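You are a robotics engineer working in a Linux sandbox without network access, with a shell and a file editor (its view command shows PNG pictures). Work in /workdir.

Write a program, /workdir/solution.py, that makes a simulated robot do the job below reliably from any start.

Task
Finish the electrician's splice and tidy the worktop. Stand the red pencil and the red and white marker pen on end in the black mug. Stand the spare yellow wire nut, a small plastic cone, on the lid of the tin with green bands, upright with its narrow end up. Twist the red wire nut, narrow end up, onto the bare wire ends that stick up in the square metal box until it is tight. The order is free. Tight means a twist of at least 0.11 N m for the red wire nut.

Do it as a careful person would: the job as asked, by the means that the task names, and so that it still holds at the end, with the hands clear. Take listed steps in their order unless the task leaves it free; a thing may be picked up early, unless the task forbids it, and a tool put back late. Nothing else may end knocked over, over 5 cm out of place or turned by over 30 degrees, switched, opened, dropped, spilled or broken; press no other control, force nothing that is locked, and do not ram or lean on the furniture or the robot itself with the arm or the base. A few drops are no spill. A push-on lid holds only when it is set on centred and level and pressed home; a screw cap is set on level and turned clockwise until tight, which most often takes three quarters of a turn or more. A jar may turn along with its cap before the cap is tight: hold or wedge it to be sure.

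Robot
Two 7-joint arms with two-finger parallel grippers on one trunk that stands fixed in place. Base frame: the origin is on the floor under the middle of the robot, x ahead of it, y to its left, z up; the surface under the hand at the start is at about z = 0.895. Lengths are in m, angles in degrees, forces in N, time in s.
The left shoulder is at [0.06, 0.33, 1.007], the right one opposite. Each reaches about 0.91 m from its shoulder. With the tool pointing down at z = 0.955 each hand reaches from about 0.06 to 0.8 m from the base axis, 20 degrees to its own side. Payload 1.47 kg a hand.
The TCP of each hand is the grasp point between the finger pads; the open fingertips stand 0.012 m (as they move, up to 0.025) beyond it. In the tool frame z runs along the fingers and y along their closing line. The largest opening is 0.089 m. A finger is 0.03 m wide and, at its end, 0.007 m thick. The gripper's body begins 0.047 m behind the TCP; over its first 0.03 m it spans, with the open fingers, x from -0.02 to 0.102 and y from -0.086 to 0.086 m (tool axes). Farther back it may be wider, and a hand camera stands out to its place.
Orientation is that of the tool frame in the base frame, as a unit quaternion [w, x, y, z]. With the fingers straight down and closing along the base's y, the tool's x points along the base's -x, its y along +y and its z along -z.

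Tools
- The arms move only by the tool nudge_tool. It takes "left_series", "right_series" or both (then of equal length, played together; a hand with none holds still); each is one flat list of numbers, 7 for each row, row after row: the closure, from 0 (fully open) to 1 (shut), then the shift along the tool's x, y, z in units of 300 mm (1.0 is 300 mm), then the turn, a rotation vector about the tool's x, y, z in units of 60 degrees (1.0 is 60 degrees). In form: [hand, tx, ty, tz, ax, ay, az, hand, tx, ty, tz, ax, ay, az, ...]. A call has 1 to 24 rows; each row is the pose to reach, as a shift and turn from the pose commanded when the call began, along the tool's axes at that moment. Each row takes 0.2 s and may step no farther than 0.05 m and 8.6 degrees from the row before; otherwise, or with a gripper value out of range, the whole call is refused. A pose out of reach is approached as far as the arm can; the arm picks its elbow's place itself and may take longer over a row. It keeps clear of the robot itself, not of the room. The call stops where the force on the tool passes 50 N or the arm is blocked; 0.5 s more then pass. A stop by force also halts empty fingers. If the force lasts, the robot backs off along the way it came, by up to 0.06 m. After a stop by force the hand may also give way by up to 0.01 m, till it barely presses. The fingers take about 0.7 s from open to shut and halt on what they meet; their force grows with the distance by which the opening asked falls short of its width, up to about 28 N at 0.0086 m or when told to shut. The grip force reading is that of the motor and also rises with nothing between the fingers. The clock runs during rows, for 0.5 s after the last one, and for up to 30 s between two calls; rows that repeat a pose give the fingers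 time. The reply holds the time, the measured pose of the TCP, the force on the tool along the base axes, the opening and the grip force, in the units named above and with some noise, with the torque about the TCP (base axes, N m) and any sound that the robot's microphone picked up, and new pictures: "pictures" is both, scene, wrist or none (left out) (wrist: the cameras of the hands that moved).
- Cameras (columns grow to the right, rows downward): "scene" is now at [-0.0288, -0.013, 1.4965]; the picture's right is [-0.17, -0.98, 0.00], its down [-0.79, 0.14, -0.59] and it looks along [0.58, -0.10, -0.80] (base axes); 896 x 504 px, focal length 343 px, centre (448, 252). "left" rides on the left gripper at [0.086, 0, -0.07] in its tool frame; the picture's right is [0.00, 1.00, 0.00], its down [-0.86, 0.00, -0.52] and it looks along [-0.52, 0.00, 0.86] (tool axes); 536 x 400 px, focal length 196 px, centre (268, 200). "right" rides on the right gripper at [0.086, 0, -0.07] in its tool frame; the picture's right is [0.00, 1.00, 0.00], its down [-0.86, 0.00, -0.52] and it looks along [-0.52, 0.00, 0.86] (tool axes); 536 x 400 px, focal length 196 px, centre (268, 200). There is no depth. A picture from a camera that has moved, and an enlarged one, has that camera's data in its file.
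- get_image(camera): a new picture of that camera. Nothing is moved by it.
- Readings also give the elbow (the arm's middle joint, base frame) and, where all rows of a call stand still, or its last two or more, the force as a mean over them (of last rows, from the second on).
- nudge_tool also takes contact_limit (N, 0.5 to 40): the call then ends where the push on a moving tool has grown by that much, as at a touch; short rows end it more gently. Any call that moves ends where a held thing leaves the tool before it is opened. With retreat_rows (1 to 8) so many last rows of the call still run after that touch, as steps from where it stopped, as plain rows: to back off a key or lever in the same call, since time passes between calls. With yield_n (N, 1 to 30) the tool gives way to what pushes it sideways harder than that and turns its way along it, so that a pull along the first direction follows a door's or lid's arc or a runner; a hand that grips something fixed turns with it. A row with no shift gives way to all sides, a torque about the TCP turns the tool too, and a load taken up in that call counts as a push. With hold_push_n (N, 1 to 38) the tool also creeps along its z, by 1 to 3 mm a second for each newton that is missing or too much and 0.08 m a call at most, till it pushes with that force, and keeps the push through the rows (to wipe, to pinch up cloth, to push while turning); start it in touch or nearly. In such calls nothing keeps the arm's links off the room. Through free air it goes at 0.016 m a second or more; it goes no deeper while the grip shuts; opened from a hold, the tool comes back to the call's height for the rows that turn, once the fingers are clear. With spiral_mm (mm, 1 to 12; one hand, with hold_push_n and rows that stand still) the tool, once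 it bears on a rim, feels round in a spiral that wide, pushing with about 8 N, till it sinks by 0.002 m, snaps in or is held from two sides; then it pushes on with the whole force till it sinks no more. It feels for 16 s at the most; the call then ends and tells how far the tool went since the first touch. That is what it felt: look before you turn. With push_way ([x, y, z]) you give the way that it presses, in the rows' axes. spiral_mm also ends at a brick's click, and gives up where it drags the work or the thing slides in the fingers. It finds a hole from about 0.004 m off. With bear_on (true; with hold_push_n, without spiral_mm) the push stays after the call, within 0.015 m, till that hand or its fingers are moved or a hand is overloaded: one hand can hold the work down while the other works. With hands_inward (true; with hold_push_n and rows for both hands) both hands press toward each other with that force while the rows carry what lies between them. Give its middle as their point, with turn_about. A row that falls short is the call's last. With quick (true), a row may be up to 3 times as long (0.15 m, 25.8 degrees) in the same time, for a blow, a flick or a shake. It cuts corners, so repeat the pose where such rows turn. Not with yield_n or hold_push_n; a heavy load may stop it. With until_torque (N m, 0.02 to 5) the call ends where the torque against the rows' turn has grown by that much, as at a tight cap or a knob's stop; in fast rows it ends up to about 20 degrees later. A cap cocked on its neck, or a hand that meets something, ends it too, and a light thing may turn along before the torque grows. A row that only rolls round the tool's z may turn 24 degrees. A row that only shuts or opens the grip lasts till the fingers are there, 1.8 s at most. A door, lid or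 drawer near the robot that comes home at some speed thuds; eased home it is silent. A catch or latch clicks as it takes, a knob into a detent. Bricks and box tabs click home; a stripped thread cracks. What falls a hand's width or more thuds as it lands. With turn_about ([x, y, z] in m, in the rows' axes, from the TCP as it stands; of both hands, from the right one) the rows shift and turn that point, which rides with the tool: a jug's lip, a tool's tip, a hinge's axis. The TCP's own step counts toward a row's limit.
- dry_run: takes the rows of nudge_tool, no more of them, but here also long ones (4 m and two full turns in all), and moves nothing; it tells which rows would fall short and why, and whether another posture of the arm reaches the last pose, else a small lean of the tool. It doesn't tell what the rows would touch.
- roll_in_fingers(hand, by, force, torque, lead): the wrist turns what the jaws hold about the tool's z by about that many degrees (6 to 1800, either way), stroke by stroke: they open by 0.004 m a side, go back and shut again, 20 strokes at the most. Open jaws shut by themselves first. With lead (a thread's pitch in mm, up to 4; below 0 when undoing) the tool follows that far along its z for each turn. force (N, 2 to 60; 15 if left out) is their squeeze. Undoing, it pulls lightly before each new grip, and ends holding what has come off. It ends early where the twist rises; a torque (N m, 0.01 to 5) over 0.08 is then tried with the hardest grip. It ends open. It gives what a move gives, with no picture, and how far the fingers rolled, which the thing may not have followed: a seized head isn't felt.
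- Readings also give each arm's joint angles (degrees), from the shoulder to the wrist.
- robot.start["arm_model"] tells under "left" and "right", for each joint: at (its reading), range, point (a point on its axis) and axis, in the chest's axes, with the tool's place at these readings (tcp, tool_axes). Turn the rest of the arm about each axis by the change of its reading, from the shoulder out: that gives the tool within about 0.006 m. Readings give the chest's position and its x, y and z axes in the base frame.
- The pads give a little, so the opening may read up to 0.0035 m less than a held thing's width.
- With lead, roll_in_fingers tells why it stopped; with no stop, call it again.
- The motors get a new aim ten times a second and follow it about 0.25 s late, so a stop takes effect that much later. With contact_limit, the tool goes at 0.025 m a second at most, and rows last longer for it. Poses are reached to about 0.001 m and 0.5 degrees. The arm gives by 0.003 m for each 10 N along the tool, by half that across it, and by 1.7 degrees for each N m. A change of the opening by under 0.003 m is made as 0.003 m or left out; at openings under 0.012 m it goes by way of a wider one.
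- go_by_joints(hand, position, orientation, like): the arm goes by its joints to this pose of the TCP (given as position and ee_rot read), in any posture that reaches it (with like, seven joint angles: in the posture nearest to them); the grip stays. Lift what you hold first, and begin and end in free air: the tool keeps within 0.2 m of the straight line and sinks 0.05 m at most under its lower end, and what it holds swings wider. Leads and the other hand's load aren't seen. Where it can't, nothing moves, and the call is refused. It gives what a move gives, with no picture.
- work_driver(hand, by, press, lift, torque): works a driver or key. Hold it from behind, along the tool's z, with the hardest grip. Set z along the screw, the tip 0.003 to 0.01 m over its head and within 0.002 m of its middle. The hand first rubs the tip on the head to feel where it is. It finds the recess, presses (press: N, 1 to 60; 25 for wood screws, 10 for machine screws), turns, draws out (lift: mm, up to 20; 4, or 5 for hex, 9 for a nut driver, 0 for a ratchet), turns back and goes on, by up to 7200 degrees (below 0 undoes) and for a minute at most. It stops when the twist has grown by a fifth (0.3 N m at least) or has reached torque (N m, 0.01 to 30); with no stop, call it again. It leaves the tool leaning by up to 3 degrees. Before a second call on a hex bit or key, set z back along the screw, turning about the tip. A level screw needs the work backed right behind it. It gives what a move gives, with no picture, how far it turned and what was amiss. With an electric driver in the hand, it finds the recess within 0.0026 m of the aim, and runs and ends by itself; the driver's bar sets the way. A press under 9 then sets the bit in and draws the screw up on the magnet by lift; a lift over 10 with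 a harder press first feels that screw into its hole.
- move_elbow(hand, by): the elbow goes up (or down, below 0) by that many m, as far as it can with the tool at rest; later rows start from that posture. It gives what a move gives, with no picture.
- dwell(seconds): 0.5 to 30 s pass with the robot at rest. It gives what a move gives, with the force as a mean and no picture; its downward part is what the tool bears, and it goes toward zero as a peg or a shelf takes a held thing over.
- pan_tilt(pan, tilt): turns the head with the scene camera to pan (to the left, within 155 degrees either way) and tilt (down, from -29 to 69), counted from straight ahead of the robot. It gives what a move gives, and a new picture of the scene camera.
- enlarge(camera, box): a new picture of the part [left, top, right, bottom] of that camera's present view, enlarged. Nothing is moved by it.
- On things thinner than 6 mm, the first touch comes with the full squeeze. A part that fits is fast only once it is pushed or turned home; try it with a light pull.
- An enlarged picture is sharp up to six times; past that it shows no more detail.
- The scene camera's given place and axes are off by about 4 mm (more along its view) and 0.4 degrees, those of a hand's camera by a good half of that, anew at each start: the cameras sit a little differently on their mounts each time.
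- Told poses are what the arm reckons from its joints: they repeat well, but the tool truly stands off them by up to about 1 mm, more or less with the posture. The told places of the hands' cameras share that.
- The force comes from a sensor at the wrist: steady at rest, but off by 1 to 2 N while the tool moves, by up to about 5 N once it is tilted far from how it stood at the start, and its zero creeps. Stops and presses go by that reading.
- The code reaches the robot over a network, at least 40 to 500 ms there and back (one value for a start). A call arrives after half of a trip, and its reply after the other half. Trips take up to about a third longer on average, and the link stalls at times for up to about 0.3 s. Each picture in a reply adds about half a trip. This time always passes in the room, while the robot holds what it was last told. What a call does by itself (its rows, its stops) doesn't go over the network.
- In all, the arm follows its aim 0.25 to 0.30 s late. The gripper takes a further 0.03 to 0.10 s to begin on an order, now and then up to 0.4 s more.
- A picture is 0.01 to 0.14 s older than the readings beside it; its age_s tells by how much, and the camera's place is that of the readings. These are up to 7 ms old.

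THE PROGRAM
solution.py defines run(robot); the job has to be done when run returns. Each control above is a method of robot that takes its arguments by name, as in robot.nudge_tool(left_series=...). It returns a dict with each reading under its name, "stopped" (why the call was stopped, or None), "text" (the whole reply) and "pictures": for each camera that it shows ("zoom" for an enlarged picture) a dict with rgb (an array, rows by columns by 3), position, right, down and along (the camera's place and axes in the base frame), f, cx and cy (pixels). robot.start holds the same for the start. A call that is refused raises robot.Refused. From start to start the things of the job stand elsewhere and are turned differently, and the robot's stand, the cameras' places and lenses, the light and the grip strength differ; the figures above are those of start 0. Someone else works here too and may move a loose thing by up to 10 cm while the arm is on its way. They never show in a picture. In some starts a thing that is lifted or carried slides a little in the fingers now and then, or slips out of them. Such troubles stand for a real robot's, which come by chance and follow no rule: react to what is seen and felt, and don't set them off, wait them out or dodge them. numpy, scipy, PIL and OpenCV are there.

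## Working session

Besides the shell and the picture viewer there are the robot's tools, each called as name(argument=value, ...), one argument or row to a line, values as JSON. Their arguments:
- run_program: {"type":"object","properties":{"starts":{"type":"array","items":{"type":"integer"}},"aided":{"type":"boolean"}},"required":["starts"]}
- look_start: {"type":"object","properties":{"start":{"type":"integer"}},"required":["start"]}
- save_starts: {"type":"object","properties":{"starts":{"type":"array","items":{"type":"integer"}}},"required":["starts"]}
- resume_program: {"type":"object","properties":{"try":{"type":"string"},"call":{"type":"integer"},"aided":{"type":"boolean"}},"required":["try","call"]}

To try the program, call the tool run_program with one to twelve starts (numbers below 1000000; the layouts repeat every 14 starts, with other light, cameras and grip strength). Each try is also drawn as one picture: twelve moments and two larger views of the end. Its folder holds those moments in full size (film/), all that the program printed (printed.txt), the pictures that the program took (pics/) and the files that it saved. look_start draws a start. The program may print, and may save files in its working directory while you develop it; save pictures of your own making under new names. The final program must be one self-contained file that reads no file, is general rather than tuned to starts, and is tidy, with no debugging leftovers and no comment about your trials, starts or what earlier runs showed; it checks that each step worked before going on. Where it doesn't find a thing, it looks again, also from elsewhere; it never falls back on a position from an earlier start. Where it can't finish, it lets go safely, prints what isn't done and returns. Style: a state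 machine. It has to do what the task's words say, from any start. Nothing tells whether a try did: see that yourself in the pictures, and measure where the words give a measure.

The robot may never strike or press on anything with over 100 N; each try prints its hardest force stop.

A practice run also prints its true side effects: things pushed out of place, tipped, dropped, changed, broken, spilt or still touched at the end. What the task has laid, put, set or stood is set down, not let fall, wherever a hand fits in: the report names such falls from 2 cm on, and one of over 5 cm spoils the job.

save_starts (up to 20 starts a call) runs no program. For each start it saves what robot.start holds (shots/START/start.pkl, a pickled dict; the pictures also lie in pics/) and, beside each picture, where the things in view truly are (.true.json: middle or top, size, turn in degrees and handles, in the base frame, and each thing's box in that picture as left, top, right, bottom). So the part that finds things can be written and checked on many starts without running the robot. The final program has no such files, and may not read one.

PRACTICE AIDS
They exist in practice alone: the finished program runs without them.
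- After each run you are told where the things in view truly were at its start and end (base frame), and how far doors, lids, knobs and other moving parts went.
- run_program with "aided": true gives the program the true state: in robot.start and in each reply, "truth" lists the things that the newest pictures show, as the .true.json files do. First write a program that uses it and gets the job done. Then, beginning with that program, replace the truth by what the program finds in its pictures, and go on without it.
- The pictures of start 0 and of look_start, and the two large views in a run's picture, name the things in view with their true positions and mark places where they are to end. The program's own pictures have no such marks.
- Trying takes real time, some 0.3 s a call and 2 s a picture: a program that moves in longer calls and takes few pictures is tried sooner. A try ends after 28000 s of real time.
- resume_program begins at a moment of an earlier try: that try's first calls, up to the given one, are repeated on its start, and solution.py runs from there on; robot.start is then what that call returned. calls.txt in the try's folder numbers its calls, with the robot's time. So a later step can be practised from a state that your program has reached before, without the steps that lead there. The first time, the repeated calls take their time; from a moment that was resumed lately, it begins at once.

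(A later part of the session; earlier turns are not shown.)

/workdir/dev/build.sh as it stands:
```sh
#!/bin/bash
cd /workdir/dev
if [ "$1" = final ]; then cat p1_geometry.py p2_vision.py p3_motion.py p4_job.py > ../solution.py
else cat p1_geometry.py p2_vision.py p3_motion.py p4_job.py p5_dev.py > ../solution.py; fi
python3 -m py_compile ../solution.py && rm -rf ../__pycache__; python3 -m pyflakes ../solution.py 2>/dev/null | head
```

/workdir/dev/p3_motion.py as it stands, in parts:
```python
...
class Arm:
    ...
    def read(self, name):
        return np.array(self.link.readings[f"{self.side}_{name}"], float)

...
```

run_program(
  starts=[57,62,65,66,67,68],
  aided=true,
)

```text
start 57: the program ran to its end; ended at 609 s after 384 calls; force stops 0; side effects: none; picture: runs/021_start57/film.png
truly, at the start (base frame, m): pencil middle [0.487, -0.233, 0.899], turned -147.0 degrees; mug2 top [0.605, 0.328, 0.902], turned 8.0 degrees; marker pen middle [0.519, 0.354, 0.904], turned 79.0 degrees; yellow wire nut middle [0.603, -0.109, 0.908], turned -98.0 degrees; enamel tin middle [0.566, -0.014, 0.955], turned 96.0 degrees; junction box middle [0.622, 0.168, 0.925], turned 178.0 degrees; red wire nut middle [0.52, 0.1, 0.908], turned 180.0 degrees; spare mug middle [0.623, 0.33, 0.942], turned 8.0 degrees
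truly, at the end (base frame, m): pencil middle [0.487, -0.233, 0.899], turned -147.0 degrees; mug2 top [0.605, 0.328, 0.902], turned 8.0 degrees; marker pen middle [0.519, 0.354, 0.904], turned 79.0 degrees; yellow wire nut middle [0.566, -0.018, 1.028], turned 114.0 degrees; enamel tin middle [0.566, -0.014, 0.955], turned 96.0 degrees; junction box middle [0.622, 0.167, 0.925], turned -179.0 degrees
truly, parts that move: flat battery release tab slides from 0 (shut) to 2 (open) mm: -0 at the start, -0 to -0 on the way, -0 at the end; peninsula end upper drawer slides from 0 (shut) to 434 (open) mm: 0 at the start, 0 to 0 on the way, 0 at the end; driver battery release tab slides from 0 (shut) to 2 (open) mm: -0 at the start, -0 to -0 on the way, -0 at the end; peninsula middle first door turns from 0 (shut) to 100 (open) degrees: 0 at the start, 0 to 0 on the way, 0 at the end; second hinge screw slides from 0 (shut) to 13 (open) mm: 0 at the start, 0 to 0 on the way, 0 at the end; first hinge screw slides from 0 (shut) to 13 (open) mm: 0 at the start, 0 to 0 on the way, 0 at the end; third hinge screw slides from 0 (shut) to 13 (open) mm: 13 at the start, 13 to 13 on the way, 13 at the end
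red nut: it is no longer in the fingers
yellow nut: it is no longer in the fingers
Not done: the marker pen does not stand in the mug.
Not done: the pencil does not stand in the mug.

start 62: the program ran to its end; ended at 1367 s after 901 calls; force stops 0; side effects: wire nut tipped; picture: runs/021_start62/film.png
truly, at the start (base frame, m): pencil middle [0.603, -0.181, 0.899], turned -1.0 degrees; mug2 top [0.459, 0.295, 0.902], turned -16.0 degrees; marker pen middle [0.643, 0.073, 0.904], turned -151.0 degrees; yellow wire nut middle [0.658, -0.287, 0.908], turned 122.0 degrees; enamel tin middle [0.525, -0.305, 0.955], turned 105.0 degrees; junction box middle [0.65, 0.19, 0.925], turned 180.0 degrees; spare mug middle [0.476, 0.29, 0.942], turned -16.0 degrees; red wire nut middle [0.52, 0.15, 0.908], turned 180.0 degrees
truly, at the end (base frame, m): pencil middle [0.603, -0.181, 0.899], turned -1.0 degrees; mug2 top [0.459, 0.295, 0.902], turned -16.0 degrees; marker pen middle [0.643, 0.073, 0.904], turned -151.0 degrees; yellow wire nut middle [0.526, -0.303, 1.028], turned 101.0 degrees; enamel tin middle [0.525, -0.305, 0.955], turned 105.0 degrees; junction box middle [0.65, 0.19, 0.925], turned 180.0 degrees; spare mug middle [0.476, 0.29, 0.942], turned -16.0 degrees; flat battery release tab middle [0.767, 0.441, 0.918], slid to -0.0 (shut 0.0, open 0.002); flat battery middle [0.76, 0.47, 0.918], turned -160.0 degrees; red wire nut middle [0.614, 0.16, 0.907], turned 177.0 degrees; drawer front middle [0.8, 0.23, 0.904], turned -90.0 degrees; bit block middle [0.759, 0.62, 0.913], turned 180.0 degrees; outlet tester middle [0.92, 0.45, 0.92], turned -170.0 degrees; peninsula end upper drawer middle [0.626, 0.5, 0.764], slid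 to 0.0 (shut 0.0, open 0.434)
truly, parts that move: flat battery release tab slides from 0 (shut) to 2 (open) mm: -0 at the start, -0 to -0 on the way, -0 at the end; peninsula end upper drawer slides from 0 (shut) to 434 (open) mm: 0 at the start, 0 to 0 on the way, 0 at the end; first hinge screw slides from 0 (shut) to 13 (open) mm: 0 at the start, 0 to 0 on the way, 0 at the end; drill battery release tab slides from 0 (shut) to 2 (open) mm: -0 at the start, -0 to -0 on the way, -0 at the end; driver battery release tab slides from 0 (shut) to 2 (open) mm: -0 at the start, -0 to -0 on the way, -0 at the end; cordless drill direction slider slides from 0 (shut) to 8 (open) mm: 0 at the start, 0 to 0 on the way, 0 at the end; cordless drill trigger slides from 0 (shut) to 8 (open) mm: -0 at the start, -0 to -0 on the way, -0 at the end; impact driver direction slider slides from 0 (shut) to 8 (open) mm: 0 at the start, 0 to 0 on the way, 0 at the end
red nut: it is no longer in the fingers
red nut: the left hand was stopped: stopped in row 4 (left hand): the force on the tool changed by as much as was asked; the commanded pose now lies on the row's line, as far along as the tool got
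red nut: the red nut is no longer as it was seen
red nut: the red nut is no longer as it was seen
red nut: the left hand was stopped: stopped in row 5 (left hand): the force on the tool changed by as much as was asked; the commanded pose now lies on the row's line, as far along as the tool got
red nut: the red nut is no longer as it was seen
red nut: the red nut is no longer as it was seen
red nut: the red nut is no longer as it was seen
red nut: no hand can take it where it lies; the others go first
yellow nut: it is no longer in the fingers
red nut: no hand can take it where it lies; the others go first
BUDGET

start 65: the program ran to its end; ended at 422 s after 301 calls; force stops 0; side effects: none; picture: runs/021_start65/film.png
truly, at the start (base frame, m): pencil middle [0.618, -0.221, 0.899], turned 71.0 degrees; mug2 top [0.504, 0.34, 0.902], turned -14.0 degrees; marker pen middle [0.458, 0.177, 0.904], turned -5.0 degrees; yellow wire nut middle [0.555, -0.361, 0.908], turned 101.0 degrees; enamel tin middle [0.457, -0.365, 0.955], turned -136.0 degrees; junction box middle [0.627, 0.093, 0.925], turned -115.0 degrees; red wire nut middle [0.52, 0.1, 0.908], turned 180.0 degrees; spare mug middle [0.522, 0.335, 0.942], turned -14.0 degrees
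truly, at the end (base frame, m): pencil middle [0.618, -0.221, 0.899], turned 71.0 degrees; mug2 top [0.504, 0.34, 0.902], turned -14.0 degrees; marker pen middle [0.458, 0.177, 0.904], turned -5.0 degrees; yellow wire nut middle [0.457, -0.368, 1.028], turned -168.0 degrees; enamel tin middle [0.457, -0.365, 0.955], turned -136.0 degrees; junction box middle [0.63, 0.092, 0.925], turned -117.0 degrees
truly, parts that move: flat battery release tab slides from 0 (shut) to 2 (open) mm: -0 at the start, -0 to -0 on the way, -0 at the end; peninsula end upper drawer slides from 0 (shut) to 434 (open) mm: 0 at the start, 0 to 0 on the way, 0 at the end; driver battery release tab slides from 0 (shut) to 2 (open) mm: -0 at the start, -0 to -0 on the way, -0 at the end; peninsula middle first door turns from 0 (shut) to 100 (open) degrees: 0 at the start, 0 to 0 on the way, 0 at the end; second hinge screw slides from 0 (shut) to 13 (open) mm: 0 at the start, 0 to 0 on the way, 0 at the end; impact driver direction slider slides from 0 (shut) to 8 (open) mm: 0 at the start, 0 to 0 on the way, 0 at the end
red nut: it is no longer in the fingers
yellow nut: it is no longer in the fingers
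Not done: the marker pen does not stand in the mug.
Not done: the pencil does not stand in the mug.

start 66: the program ran to its end; ended at 956 s after 901 calls; force stops 0; side effects: wire nut tipped; nut yellow tipped; nut yellow on the floor; picture: runs/021_start66/film.png
truly, at the start (base frame, m): pencil middle [0.564, -0.107, 0.899], turned 91.0 degrees; mug2 top [0.639, 0.269, 0.902], turned 87.0 degrees; marker pen middle [0.52, 0.25, 0.904], turned 72.0 degrees; yellow wire nut middle [0.45, -0.338, 0.908], turned -170.0 degrees; enamel tin middle [0.553, -0.305, 0.955], turned -93.0 degrees; junction box middle [0.653, 0.098, 0.925], turned -112.0 degrees; red wire nut middle [0.52, 0.1, 0.908], turned 180.0 degrees; long driver bit middle [0.685, -0.1, 0.898], turned -92.0 degrees; spare mug middle [0.64, 0.287, 0.942], turned 87.0 degrees
truly, at the end (base frame, m): pencil middle [0.564, -0.107, 0.899], turned 91.0 degrees; mug2 top [0.639, 0.269, 0.902], turned 87.0 degrees; marker pen middle [0.52, 0.25, 0.904], turned 72.0 degrees; enamel tin middle [0.553, -0.305, 0.955], turned -93.0 degrees; junction box middle [0.653, 0.098, 0.925], turned -112.0 degrees; red wire nut middle [0.629, 0.089, 0.907], turned -15.0 degrees; spare mug middle [0.64, 0.287, 0.942], turned 87.0 degrees; drawer front middle [0.8, 0.18, 0.904], turned -90.0 degrees; long driver bit middle [0.685, -0.1, 0.898], turned -92.0 degrees; flat battery release tab middle [0.767, 0.391, 0.918], slid to -0.0 (shut 0.0, open 0.002); flat battery middle [0.76, 0.42, 0.918], turned -160.0 degrees; peninsula end upper drawer middle [0.626, 0.45, 0.764], slid to 0.0 (shut 0.0, open 0.434); hinged door blank middle [0.872, -0.145, 0.912], turned -90.0 degrees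; false drawer front middle [0.98, 0.18, 0.904], turned -87.0 degrees; first hinge screw middle [0.955, -0.035, 0.927], slid to 0.0 (shut 0.0, open 0.013)
truly, parts that move: peninsula end upper drawer slides from 0 (shut) to 434 (open) mm: 0 at the start, 0 to 0 on the way, 0 at the end; flat battery release tab slides from 0 (shut) to 2 (open) mm: -0 at the start, -0 to -0 on the way, -0 at the end; first hinge screw slides from 0 (shut) to 13 (open) mm: 0 at the start, 0 to 0 on the way, 0 at the end; driver battery release tab slides from 0 (shut) to 2 (open) mm: -0 at the start, -0 to -0 on the way, -0 at the end; drill battery release tab slides from 0 (shut) to 2 (open) mm: -0 at the start, -0 to -0 on the way, -0 at the end; cordless drill direction slider slides from 0 (shut) to 8 (open) mm: 0 at the start, 0 to 0 on the way, 0 at the end; impact driver direction slider slides from 0 (shut) to 8 (open) mm: 0 at the start, 0 to 0 on the way, 0 at the end; impact driver trigger slides from 0 (shut) to 8 (open) mm: -0 at the start, -0 to -0 on the way, -0 at the end
red nut: it is no longer in the fingers
red nut: no hand can take it where it lies; the others go first
yellow nut: it is no longer in the fingers
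yellow nut: the yellow nut is nowhere to be seen
yellow nut: the yellow nut is nowhere to be seen
yellow nut: the yellow nut is nowhere to be seen
red nut: no hand can take it where it lies; the others go first
red nut: no hand can take it where it lies; the others go first
red nut: no hand can take it where it lies; the others go first
red nut: no hand can take it where it lies; the others go first
red nut: no hand can take it where it lies; the others go first
red nut: no hand can take it where it lies; the others go first
BUDGET

start 67: the program ran to its end; ended at 852 s after 720 calls; force stops 0; side effects: nut yellow was dropped, not set down; yellow wire nut was let fall 7 cm into its place; picture: runs/021_start67/film.png
truly, at the start (base frame, m): pencil middle [0.372, 0.111, 0.899], turned -72.0 degrees; mug2 top [0.554, 0.521, 0.902], turned -150.0 degrees; marker pen middle [0.488, 0.346, 0.904], turned 134.0 degrees; yellow wire nut middle [0.632, -0.165, 0.908], turned 114.0 degrees; enamel tin middle [0.634, -0.333, 0.955], turned -15.0 degrees; junction box middle [0.55, 0.141, 0.925], turned -169.0 degrees; red wire nut middle [0.47, 0.15, 0.908], turned 180.0 degrees
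truly, at the end (base frame, m): pencil middle [0.372, 0.111, 0.899], turned -72.0 degrees; mug2 top [0.554, 0.521, 0.902], turned -150.0 degrees; marker pen middle [0.488, 0.346, 0.904], turned 134.0 degrees; yellow wire nut middle [0.583, 0.173, 0.912], turned 43.0 degrees; enamel tin middle [0.634, -0.333, 0.955], turned -15.0 degrees; junction box middle [0.551, 0.141, 0.925], turned -171.0 degrees; spare mug middle [0.539, 0.512, 0.942], turned -150.0 degrees
truly, parts that move: flat battery release tab slides from 0 (shut) to 2 (open) mm: -0 at the start, -0 to -0 on the way, -0 at the end; peninsula end upper drawer slides from 0 (shut) to 434 (open) mm: 0 at the start, 0 to 0 on the way, 0 at the end; driver battery release tab slides from 0 (shut) to 2 (open) mm: -0 at the start, -0 to -0 on the way, -0 at the end; drill battery release tab slides from 0 (shut) to 2 (open) mm: -0 at the start, -0 to -0 on the way, -0 at the end; peninsula middle first door turns from 0 (shut) to 100 (open) degrees: 0 at the start, 0 to 0 on the way, 0 at the end; impact driver direction slider slides from 0 (shut) to 8 (open) mm: 0 at the start, 0 to 0 on the way, 0 at the end; third hinge screw slides from 0 (shut) to 13 (open) mm: 13 at the start, 13 to 13 on the way, 13 at the end; fourth hinge screw slides from 0 (shut) to 13 (open) mm: 13 at the start, 13 to 13 on the way, 13 at the end
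red nut: it is no longer in the fingers
yellow nut: it is no longer in the fingers
yellow nut: the yellow nut is nowhere to be seen
yellow nut: the yellow nut is nowhere to be seen
yellow nut: the yellow nut is nowhere to be seen
Not done: the yellow wire nut does not stand on the tin.
Not done: the marker pen does not stand in the mug.
Not done: the pencil does not stand in the mug.

start 68: the program ran to its end; ended at 1068 s after 694 calls; force stops 0; side effects: none; picture: runs/021_start68/film.png
truly, at the start (base frame, m): pencil middle [0.476, 0.187, 0.899], turned 86.0 degrees; mug2 top [0.587, 0.27, 0.902], turned 86.0 degrees; marker pen middle [0.554, 0.467, 0.904], turned -41.0 degrees; yellow wire nut middle [0.522, -0.215, 0.908], turned 76.0 degrees; enamel tin middle [0.559, -0.359, 0.955], turned -69.0 degrees; junction box middle [0.621, 0.151, 0.925], turned -164.0 degrees; red wire nut middle [0.52, 0.15, 0.908], turned -180.0 degrees; spare mug middle [0.588, 0.288, 0.942], turned 86.0 degrees; long driver bit middle [0.685, -0.05, 0.898], turned -92.0 degrees; brass knob middle [0.7, -0.23, 0.91], turned -180.0 degrees
truly, at the end (base frame, m): pencil middle [0.476, 0.187, 0.899], turned 86.0 degrees; mug2 top [0.587, 0.27, 0.902], turned 86.0 degrees; marker pen middle [0.554, 0.467, 0.904], turned -41.0 degrees; yellow wire nut middle [0.558, -0.356, 1.028], turned 23.0 degrees; enamel tin middle [0.559, -0.359, 0.955], turned -69.0 degrees; junction box middle [0.621, 0.149, 0.925], turned -165.0 degrees
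truly, parts that move: flat battery release tab slides from 0 (shut) to 2 (open) mm: -0 at the start, -0 to -0 on the way, -0 at the end; peninsula end upper drawer slides from 0 (shut) to 434 (open) mm: 0 at the start, 0 to 0 on the way, 0 at the end; driver battery release tab slides from 0 (shut) to 2 (open) mm: -0 at the start, -0 to -0 on the way, -0 at the end; drill battery release tab slides from 0 (shut) to 2 (open) mm: -0 at the start, -0 to -0 on the way, -0 at the end; peninsula fastener upper drawer slides from 0 (shut) to 434 (open) mm: 0 at the start, 0 to 0 on the way, 0 at the end; cordless drill direction slider slides from 0 (shut) to 8 (open) mm: 0 at the start, 0 to 0 on the way, 0 at the end; cordless drill trigger slides from 0 (shut) to 8 (open) mm: -0 at the start, -0 to -0 on the way, -0 at the end; impact driver direction slider slides from 0 (shut) to 8 (open) mm: 0 at the start, 0 to 0 on the way, 0 at the end
red nut: it is no longer in the fingers
red nut: the left hand was stopped: stopped in row 8 (left hand): the force on the tool changed by as much as was asked; the commanded pose now lies on the row's line, as far along as the tool got
red nut: the fingertips did not come down on what it lies on
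red nut: the left hand was stopped: stopped in row 8 (left hand): the force on the tool changed by as much as was asked; the commanded pose now lies on the row's line, as far along as the tool got
red nut: the left hand was stopped: stopped in row 6 (left hand): the force on the tool changed by as much as was asked; the commanded pose now lies on the row's line, as far along as the tool got
red nut: the left hand was stopped: stopped in row 6 (left hand): the force on the tool changed by as much as was asked; the commanded pose now lies on the row's line, as far along as the tool got
red nut: the red nut is no longer as it was seen
yellow nut: it is no longer in the fingers
Not done: the marker pen does not stand in the mug.
Not done: the pencil does not stand in the mug.
```

```bash
cd /workdir/dev; for s in 57 62 65 66 67 68; do echo "== $s"; grep -h "DROP at\|look_down <.* nut\|grasp (\|TROUBLE\|TRUTH moved" ../runs/021_start$s/log.txt | sed 's/ t[0-9.]*\]/]/; s/  */ /g; s/: stopped in row.*//' | cut -c1-135 | head -30; done
```

```text
== 57
[20] look_down <red nut [0.519 0.099 0.908] ax [0. 0. 1.] s0.87 err [-0.6 -0.6]>
[21] grasp (left, <pose [0.519 0.099 0.924] yaw 75 tilt 0>, 1.1811, False)
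[37] DROP at tin
[42] TROUBLE it is no longer in the fingers
[80] look_down <red nut [ 0.585 -0.045 1.022] ax [ 0.63 -0.78 0. ] s0.89 err [ 0.1 -1. ]>
[83] look_down <red nut [ 0.586 -0.045 1.022] ax [ 0.59 -0.81 0. ] s0.93 err [ 1.4 -0.5]>
[86] grasp (right, <pose [ 0.586 -0.045 1.038] yaw 36 tilt 0>, 5.2042, True)
[122] look_down <red nut [0.443 0.089 0.902] ax [ 0.88 -0.47 0. ] s0.88 err [ 0.8 -3.1]>
[123] grasp (right, <pose [0.443 0.089 0.918] yaw 62 tilt 0>, 0.0053, True)
[159] look_down <red nut [ 0.442 -0.153 0.902] ax [ 0.15 -0.99 0. ] s0.87 err [-0.7 -4.2]>
[160] grasp (right, <pose [ 0.444 -0.163 0.923] yaw -81 tilt -20>, 0.0738, True)
[198] look_down <red nut [0.439 0.027 0.908] ax [0. 0. 1.] s0.84 err [-2.3 -2.2]>
[202] grasp (left, <pose [0.439 0.027 0.924] yaw 30 tilt 0>, 0.1735, False)
[273] look_down <yellow nut [ 0.603 -0.11 0.908] ax [0. 0. 1.] s0.84 err [ 0.3 -0.5]>
[277] grasp (right, <pose [ 0.606 -0.114 0.927] yaw -60 tilt -15>, 0.3774, False)
[290] DROP at box
[292] TROUBLE it is no longer in the fingers
[310] look_down <yellow nut [ 0.616 -0.098 0.902] ax [0.8 0.6 0. ] s0.93 err [-2.7 -1.4]>
[311] grasp (right, <pose [ 0.619 -0.102 0.921] yaw -53 tilt -15>, 0.0377, True)
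[347] look_down <yellow nut [ 0.44 -0.034 0.902] ax [-0.61 -0.79 0. ] s0.85 err [ 0.3 -3.7]>
[350] grasp (left, <pose [ 0.434 -0.042 0.923] yaw 232 tilt -20>, 0.0845, False)
== 62
[21] look_down <red nut [0.521 0.151 0.908] ax [0. 0. 1.] s0.83 err [0.7 1.2]>
[22] grasp (left, <pose [0.521 0.151 0.924] yaw -15 tilt 0>, 0.0051, False)
[38] DROP at box
[42] TROUBLE it is no longer in the fingers
[116] look_down <red nut [0.609 0.159 0.906] ax [ 0.37 -0.93 0. ] s0.72 err [-3.8 -0.7]>
[119] look_down <red nut [0.615 0.16 0.906] ax [ 0. -1. 0.] s0.90 err [ 1.7 -0.3]>
[120] grasp (left, <pose [0.609 0.158 0.925] yaw 20 tilt -15>, 8.5444, True)
[126] TROUBLE the left hand was stopped
[203] look_down <red nut [0.615 0.159 0.906] ax [-0.09 -1. 0. ] s0.75 err [ 2.5 -1.4]>
[206] look_down <red nut [0.616 0.162 0.906] ax [0.67 0.74 0. ] s0.80 err [2.6 2.4]>
[207] grasp (left, <pose [0.616 0.162 0.922] yaw -62 tilt 0>, 11.2309, True)
[210] TROUBLE the red nut is no longer as it was seen
[290] look_down <red nut [0.616 0.159 0.906] ax [-0.12 -0.99 0. ] s0.76 err [ 2.5 -1.1]>
[293] look_down <red nut [0.616 0.162 0.906] ax [0.7 0.72 0. ] s0.80 err [2.7 2.4]>
[294] grasp (left, <pose [0.622 0.15 0.925] yaw -64 tilt -15>, 11.7878, True)
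[297] TROUBLE the red nut is no longer as it was seen
[370] look_down <red nut [0.61 0.159 0.906] ax [ 0.21 -0.98 0. ] s0.74 err [-2.7 -1.4]>
[373] look_down <red nut [0.617 0.16 0.906] ax [-0.14 -0.99 0. ] s0.87 err [ 4.2 -0.3]>
[374] grasp (left, <pose [0.607 0.161 0.922] yaw -8 tilt 0>, 9.8735, True)
[380] TROUBLE the left hand was stopped
[463] look_down <red nut [0.616 0.158 0.906] ax [-0.1 -0.99 0. ] s0.75 err [ 1.8 -1.5]>
[466] look_down <red nut [0.616 0.163 0.906] ax [0.69 0.72 0. ] s0.80 err [1.8 2.7]>
[467] grasp (left, <pose [0.622 0.15 0.925] yaw -64 tilt -15>, 11.8139, True)
[470] TROUBLE the red nut is no longer as it was seen
[546] look_down <red nut [0.616 0.158 0.906] ax [-0.07 -1. 0. ] s0.76 err [ 1.8 -1.9]>
[549] look_down <red nut [0.616 0.163 0.906] ax [0.66 0.75 0. ] s0.80 err [1.7 2.6]>
[550] grasp (left, <pose [0.616 0.163 0.922] yaw -61 tilt 0>, 11.2748, True)
[553] TROUBLE the red nut is no longer as it was seen
[629] look_down <red nut [0.616 0.159 0.906] ax [-0.13 -0.99 0. ] s0.76 err [ 1.7 -1.3]>
[632] look_down <red nut [0.616 0.163 0.906] ax [0.64 0.77 0. ] s0.79 err [1.8 2.6]>
== 65
[22] look_down <red nut [0.518 0.099 0.908] ax [0. 0. 1.] s0.81 err [-2.4 -0.9]>
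[23] grasp (left, <pose [0.518 0.099 0.924] yaw -30 tilt 0>, 0.0020, False)
[39] DROP at near
[42] TROUBLE it is no longer in the fingers
[61] look_down <red nut [0.513 0.085 0.908] ax [ 0. 0. -1.] s0.92 err [-0.4 -1.3]>
[64] grasp (right, <pose [0.509 0.086 0.929] yaw -15 tilt 30>, 0.1570, True)
[107] look_down <red nut [0.463 0.004 0.902] ax [ 0.23 -0.97 0. ] s0.88 err [3.8 1.1]>
[110] grasp (left, <pose [ 0.465 -0.006 0.923] yaw -77 tilt -20>, 0.0530, True)
[149] look_down <red nut [ 0.529 -0.032 0.908] ax [0. 0. 1.] s0.94 err [-0.7 -1.4]>
[150] grasp (left, <pose [ 0.529 -0.032 0.924] yaw -45 tilt 0>, 0.0124, False)
[224] look_down <yellow nut [ 0.555 -0.363 0.908] ax [0. 0. 1.] s0.86 err [-0.2 -1.7]>
[228] grasp (right, <pose [ 0.56 -0.363 0.927] yaw 0 tilt -15>, 0.3603, False)
[240] DROP at tin
[245] TROUBLE it is no longer in the fingers
[268] grasp (right, <pose [ 0.431 -0.358 1.044] yaw 158 tilt -30>, 10.6303, False)
== 66
[20] look_down <red nut [0.523 0.1 0.908] ax [0. 0. 1.] s0.87 err [3.3 0.4]>
[21] grasp (left, <pose [0.523 0.1 0.924] yaw -30 tilt 0>, 0.0133, False)
[37] DROP at box
[41] TROUBLE it is no longer in the fingers
[89] look_down <red nut [0.631 0.09 0.912] ax [0. 0. 1.] s0.79 err [2.1 0.9]>
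[92] look_down <red nut [0.63 0.088 0.906] ax [-0.26 -0.97 0. ] s0.92 err [ 0.9 -1.1]>
[93] TROUBLE no hand can take it where it lies; the others go first
[109] look_down <yellow nut [ 0.451 -0.34 0.908] ax [0. 0. 1.] s0.92 err [ 0.7 -2.5]>
[113] grasp (right, <pose [ 0.448 -0.345 0.927] yaw 240 tilt -15>, 0.5098, False)
[125] DROP at near
[128] TROUBLE it is no longer in the fingers
[275] TROUBLE the yellow nut is nowhere to be seen
[417] TROUBLE the yellow nut is nowhere to be seen
[555] TROUBLE the yellow nut is nowhere to be seen
[603] look_down <red nut [0.631 0.09 0.912] ax [0. 0. 1.] s0.80 err [2. 0.9]>
[606] look_down <red nut [0.63 0.088 0.906] ax [-0.26 -0.97 0. ] s0.92 err [ 0.8 -1.3]>
[607] TROUBLE no hand can take it where it lies; the others go first
[658] look_down <red nut [0.63 0.09 0.912] ax [0. 0. 1.] s0.80 err [1. 1.]>
[661] look_down <red nut [0.63 0.088 0.906] ax [-0.26 -0.97 0. ] s0.92 err [ 1. -0.8]>
[662] TROUBLE no hand can take it where it lies; the others go first
[711] look_down <red nut [0.631 0.09 0.912] ax [0. 0. 1.] s0.78 err [2. 0.6]>
[714] look_down <red nut [0.63 0.088 0.906] ax [-0.24 -0.97 0. ] s0.92 err [ 0.9 -1.3]>
[715] TROUBLE no hand can take it where it lies; the others go first
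[766] look_down <red nut [0.63 0.09 0.912] ax [0. 0. 1.] s0.79 err [1. 1.]>
[769] look_down <red nut [0.63 0.088 0.906] ax [-0.26 -0.97 0. ] s0.92 err [ 1. -0.8]>
[770] TROUBLE no hand can take it where it lies; the others go first
[818] look_down <red nut [0.631 0.089 0.912] ax [0. 0. 1.] s0.80 err [1.6 0.2]>
[821] look_down <red nut [0.63 0.088 0.906] ax [-0.26 -0.97 0. ] s0.92 err [ 1.2 -1.2]>
[822] TROUBLE no hand can take it where it lies; the others go first
[872] look_down <red nut [0.631 0.09 0.912] ax [0. 0. 1.] s0.79 err [1.7 0.7]>
== 67
[22] look_down <red nut [0.469 0.149 0.908] ax [0. 0. 1.] s0.82 err [-0.6 -0.8]>
[23] grasp (left, <pose [0.469 0.149 0.924] yaw 15 tilt 0>, 3.5849, False)
[38] DROP at tin
[40] TROUBLE it is no longer in the fingers
[60] look_down <red nut [0.475 0.136 0.902] ax [0.97 0.24 0. ] s0.91 err [ 0.2 -0.9]>
[63] grasp (right, <pose [0.461 0.133 0.922] yaw 14 tilt 15>, 2.9877, True)
[103] look_down <red nut [ 0.472 -0.002 0.902] ax [ 0.85 -0.52 0. ] s0.87 err [-0.2 -0.9]>
[106] grasp (left, <pose [ 0.48 -0.007 0.923] yaw -31 tilt -20>, 0.0772, True)
[144] look_down <red nut [ 0.5 -0.062 0.908] ax [0. 0. 1.] s0.94 err [-0.3 -2.2]>
[145] grasp (left, <pose [ 0.5 -0.062 0.924] yaw -45 tilt 0>, 0.0006, False)
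[216] look_down <yellow nut [ 0.632 -0.166 0.908] ax [0. 0. 1.] s0.91 err [-0.2 -0.8]>
[219] look_down <yellow nut [ 0.632 -0.166 0.908] ax [0. 0. 1.] s0.84 err [ 0.1 -1.4]>
[223] grasp (right, <pose [ 0.632 -0.166 0.924] yaw 15 tilt 0>, 0.0067, False)
[236] DROP at box
[241] TROUBLE it is no longer in the fingers
[397] TROUBLE the yellow nut is nowhere to be seen
[510] look_down <yellow nut [0.579 0.171 0.912] ax [0. 0. 1.] s0.76 err [-4.1 -1.8]>
[557] TROUBLE the yellow nut is nowhere to be seen
[709] TROUBLE the yellow nut is nowhere to be seen
== 68
[19] look_down <red nut [0.52 0.148 0.908] ax [0. 0. 1.] s0.84 err [ 0.3 -1.9]>
[20] grasp (left, <pose [0.52 0.148 0.924] yaw 195 tilt 0>, 0.9292, False)
[38] DROP at box
[44] TROUBLE it is no longer in the fingers
[97] look_down <red nut [0.629 0.172 0.906] ax [-0.96 0.27 0. ] s0.76 err [-0.5 0.1]>
[100] look_down <red nut [0.628 0.172 0.906] ax [-0.93 0.38 0. ] s0.86 err [-0.7 -0.3]>
[101] grasp (left, <pose [0.623 0.158 0.925] yaw 248 tilt -15>, 15.1823, True)
[108] TROUBLE the left hand was stopped
[161] look_down <red nut [0.628 0.172 0.906] ax [-0.95 0.32 0. ] s0.76 err [-0.7 -0.3]>
[164] look_down <red nut [0.628 0.171 0.906] ax [-0.94 0.33 0. ] s0.86 err [-0.6 -0.5]>
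[165] grasp (left, <pose [0.624 0.158 0.925] yaw 70 tilt 15>, 15.6460, True)
[173] TROUBLE the fingertips did not come down on what it lies on
[212] look_down <red nut [0.627 0.17 0.906] ax [-0.91 0.41 0. ] s0.76 err [-0.2 -0.1]>
[215] look_down <red nut [0.627 0.169 0.906] ax [-0.91 0.42 0. ] s0.82 err [-0.2 -0.7]>
[216] grasp (left, <pose [0.623 0.16 0.922] yaw 245 tilt 0>, 14.3152, True)
[223] TROUBLE the left hand was stopped
[275] look_down <red nut [0.627 0.17 0.906] ax [-0.95 0.3 0. ] s0.75 err [-0.2 0.1]>
[278] look_down <red nut [0.626 0.169 0.906] ax [-0.93 0.38 0. ] s0.85 err [-0.7 -1. ]>
[279] grasp (left, <pose [0.623 0.16 0.922] yaw 68 tilt 0>, 16.0911, True)
[286] TROUBLE the left hand was stopped
[340] look_down <red nut [0.627 0.17 0.906] ax [-0.95 0.3 0. ] s0.75 err [-0.2 -0.4]>
[343] look_down <red nut [0.627 0.169 0.906] ax [-0.93 0.38 0. ] s0.87 err [-0.5 -1.1]>
[344] grasp (left, <pose [0.623 0.16 0.922] yaw 68 tilt 0>, 16.1413, True)
[351] TROUBLE the left hand was stopped
[409] look_down <red nut [0.627 0.169 0.906] ax [-0.96 0.29 0. ] s0.75 err [ 0.3 -0.5]>
[412] look_down <red nut [0.627 0.169 0.906] ax [-0.94 0.33 0. ] s0.86 err [ 0. -0.7]>
[413] grasp (left, <pose [0.622 0.156 0.925] yaw 251 tilt -15>, 17.5920, True)
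[417] TROUBLE the red nut is no longer as it was seen
[470] look_down <red nut [0.627 0.17 0.906] ax [-0.95 0.3 0. ] s0.75 err [-0. 0.1]>
[473] look_down <red nut [0.627 0.169 0.906] ax [-0.92 0.4 0. ] s0.86 err [-0.1 -0.7]>
```

```bash
cd /workdir/dev; cp p5_dev.py old/p5_drop.py; cp old/p5_clean.py p5_dev.py; ./build.sh; grep -c EXP ../solution.py; awk 'length>120{print FILENAME": "FNR": "length}' p1_geometry.py p2_vision.py p3_motion.py p4_job.py; python3 - <<'E'
import re,ast
s=''.join(open(f'/workdir/dev/{f}.py').read() for f in ('p1_geometry','p2_vision','p3_motion','p4_job'))
t=ast.parse(s); names=set()
for n in ast.walk(t):
    if isinstance(n,(ast.FunctionDef,ast.ClassDef)): names.add(n.name)
    if isinstance(n,ast.Name) and isinstance(n.ctx,ast.Store): names.add(n.id)
    if isinstance(n,ast.Attribute) and isinstance(n.ctx,ast.Store): names.add(n.attr)
    if isinstance(n,ast.arg): names.add(n.arg)
print([n for n in names if len(re.findall(r'\b'+n+r'\b',s))<2], len(s.splitlines()))
E
```

```text
0
p3_motion.py: 308: 121
p4_job.py: 38: 123
[] 1723
```

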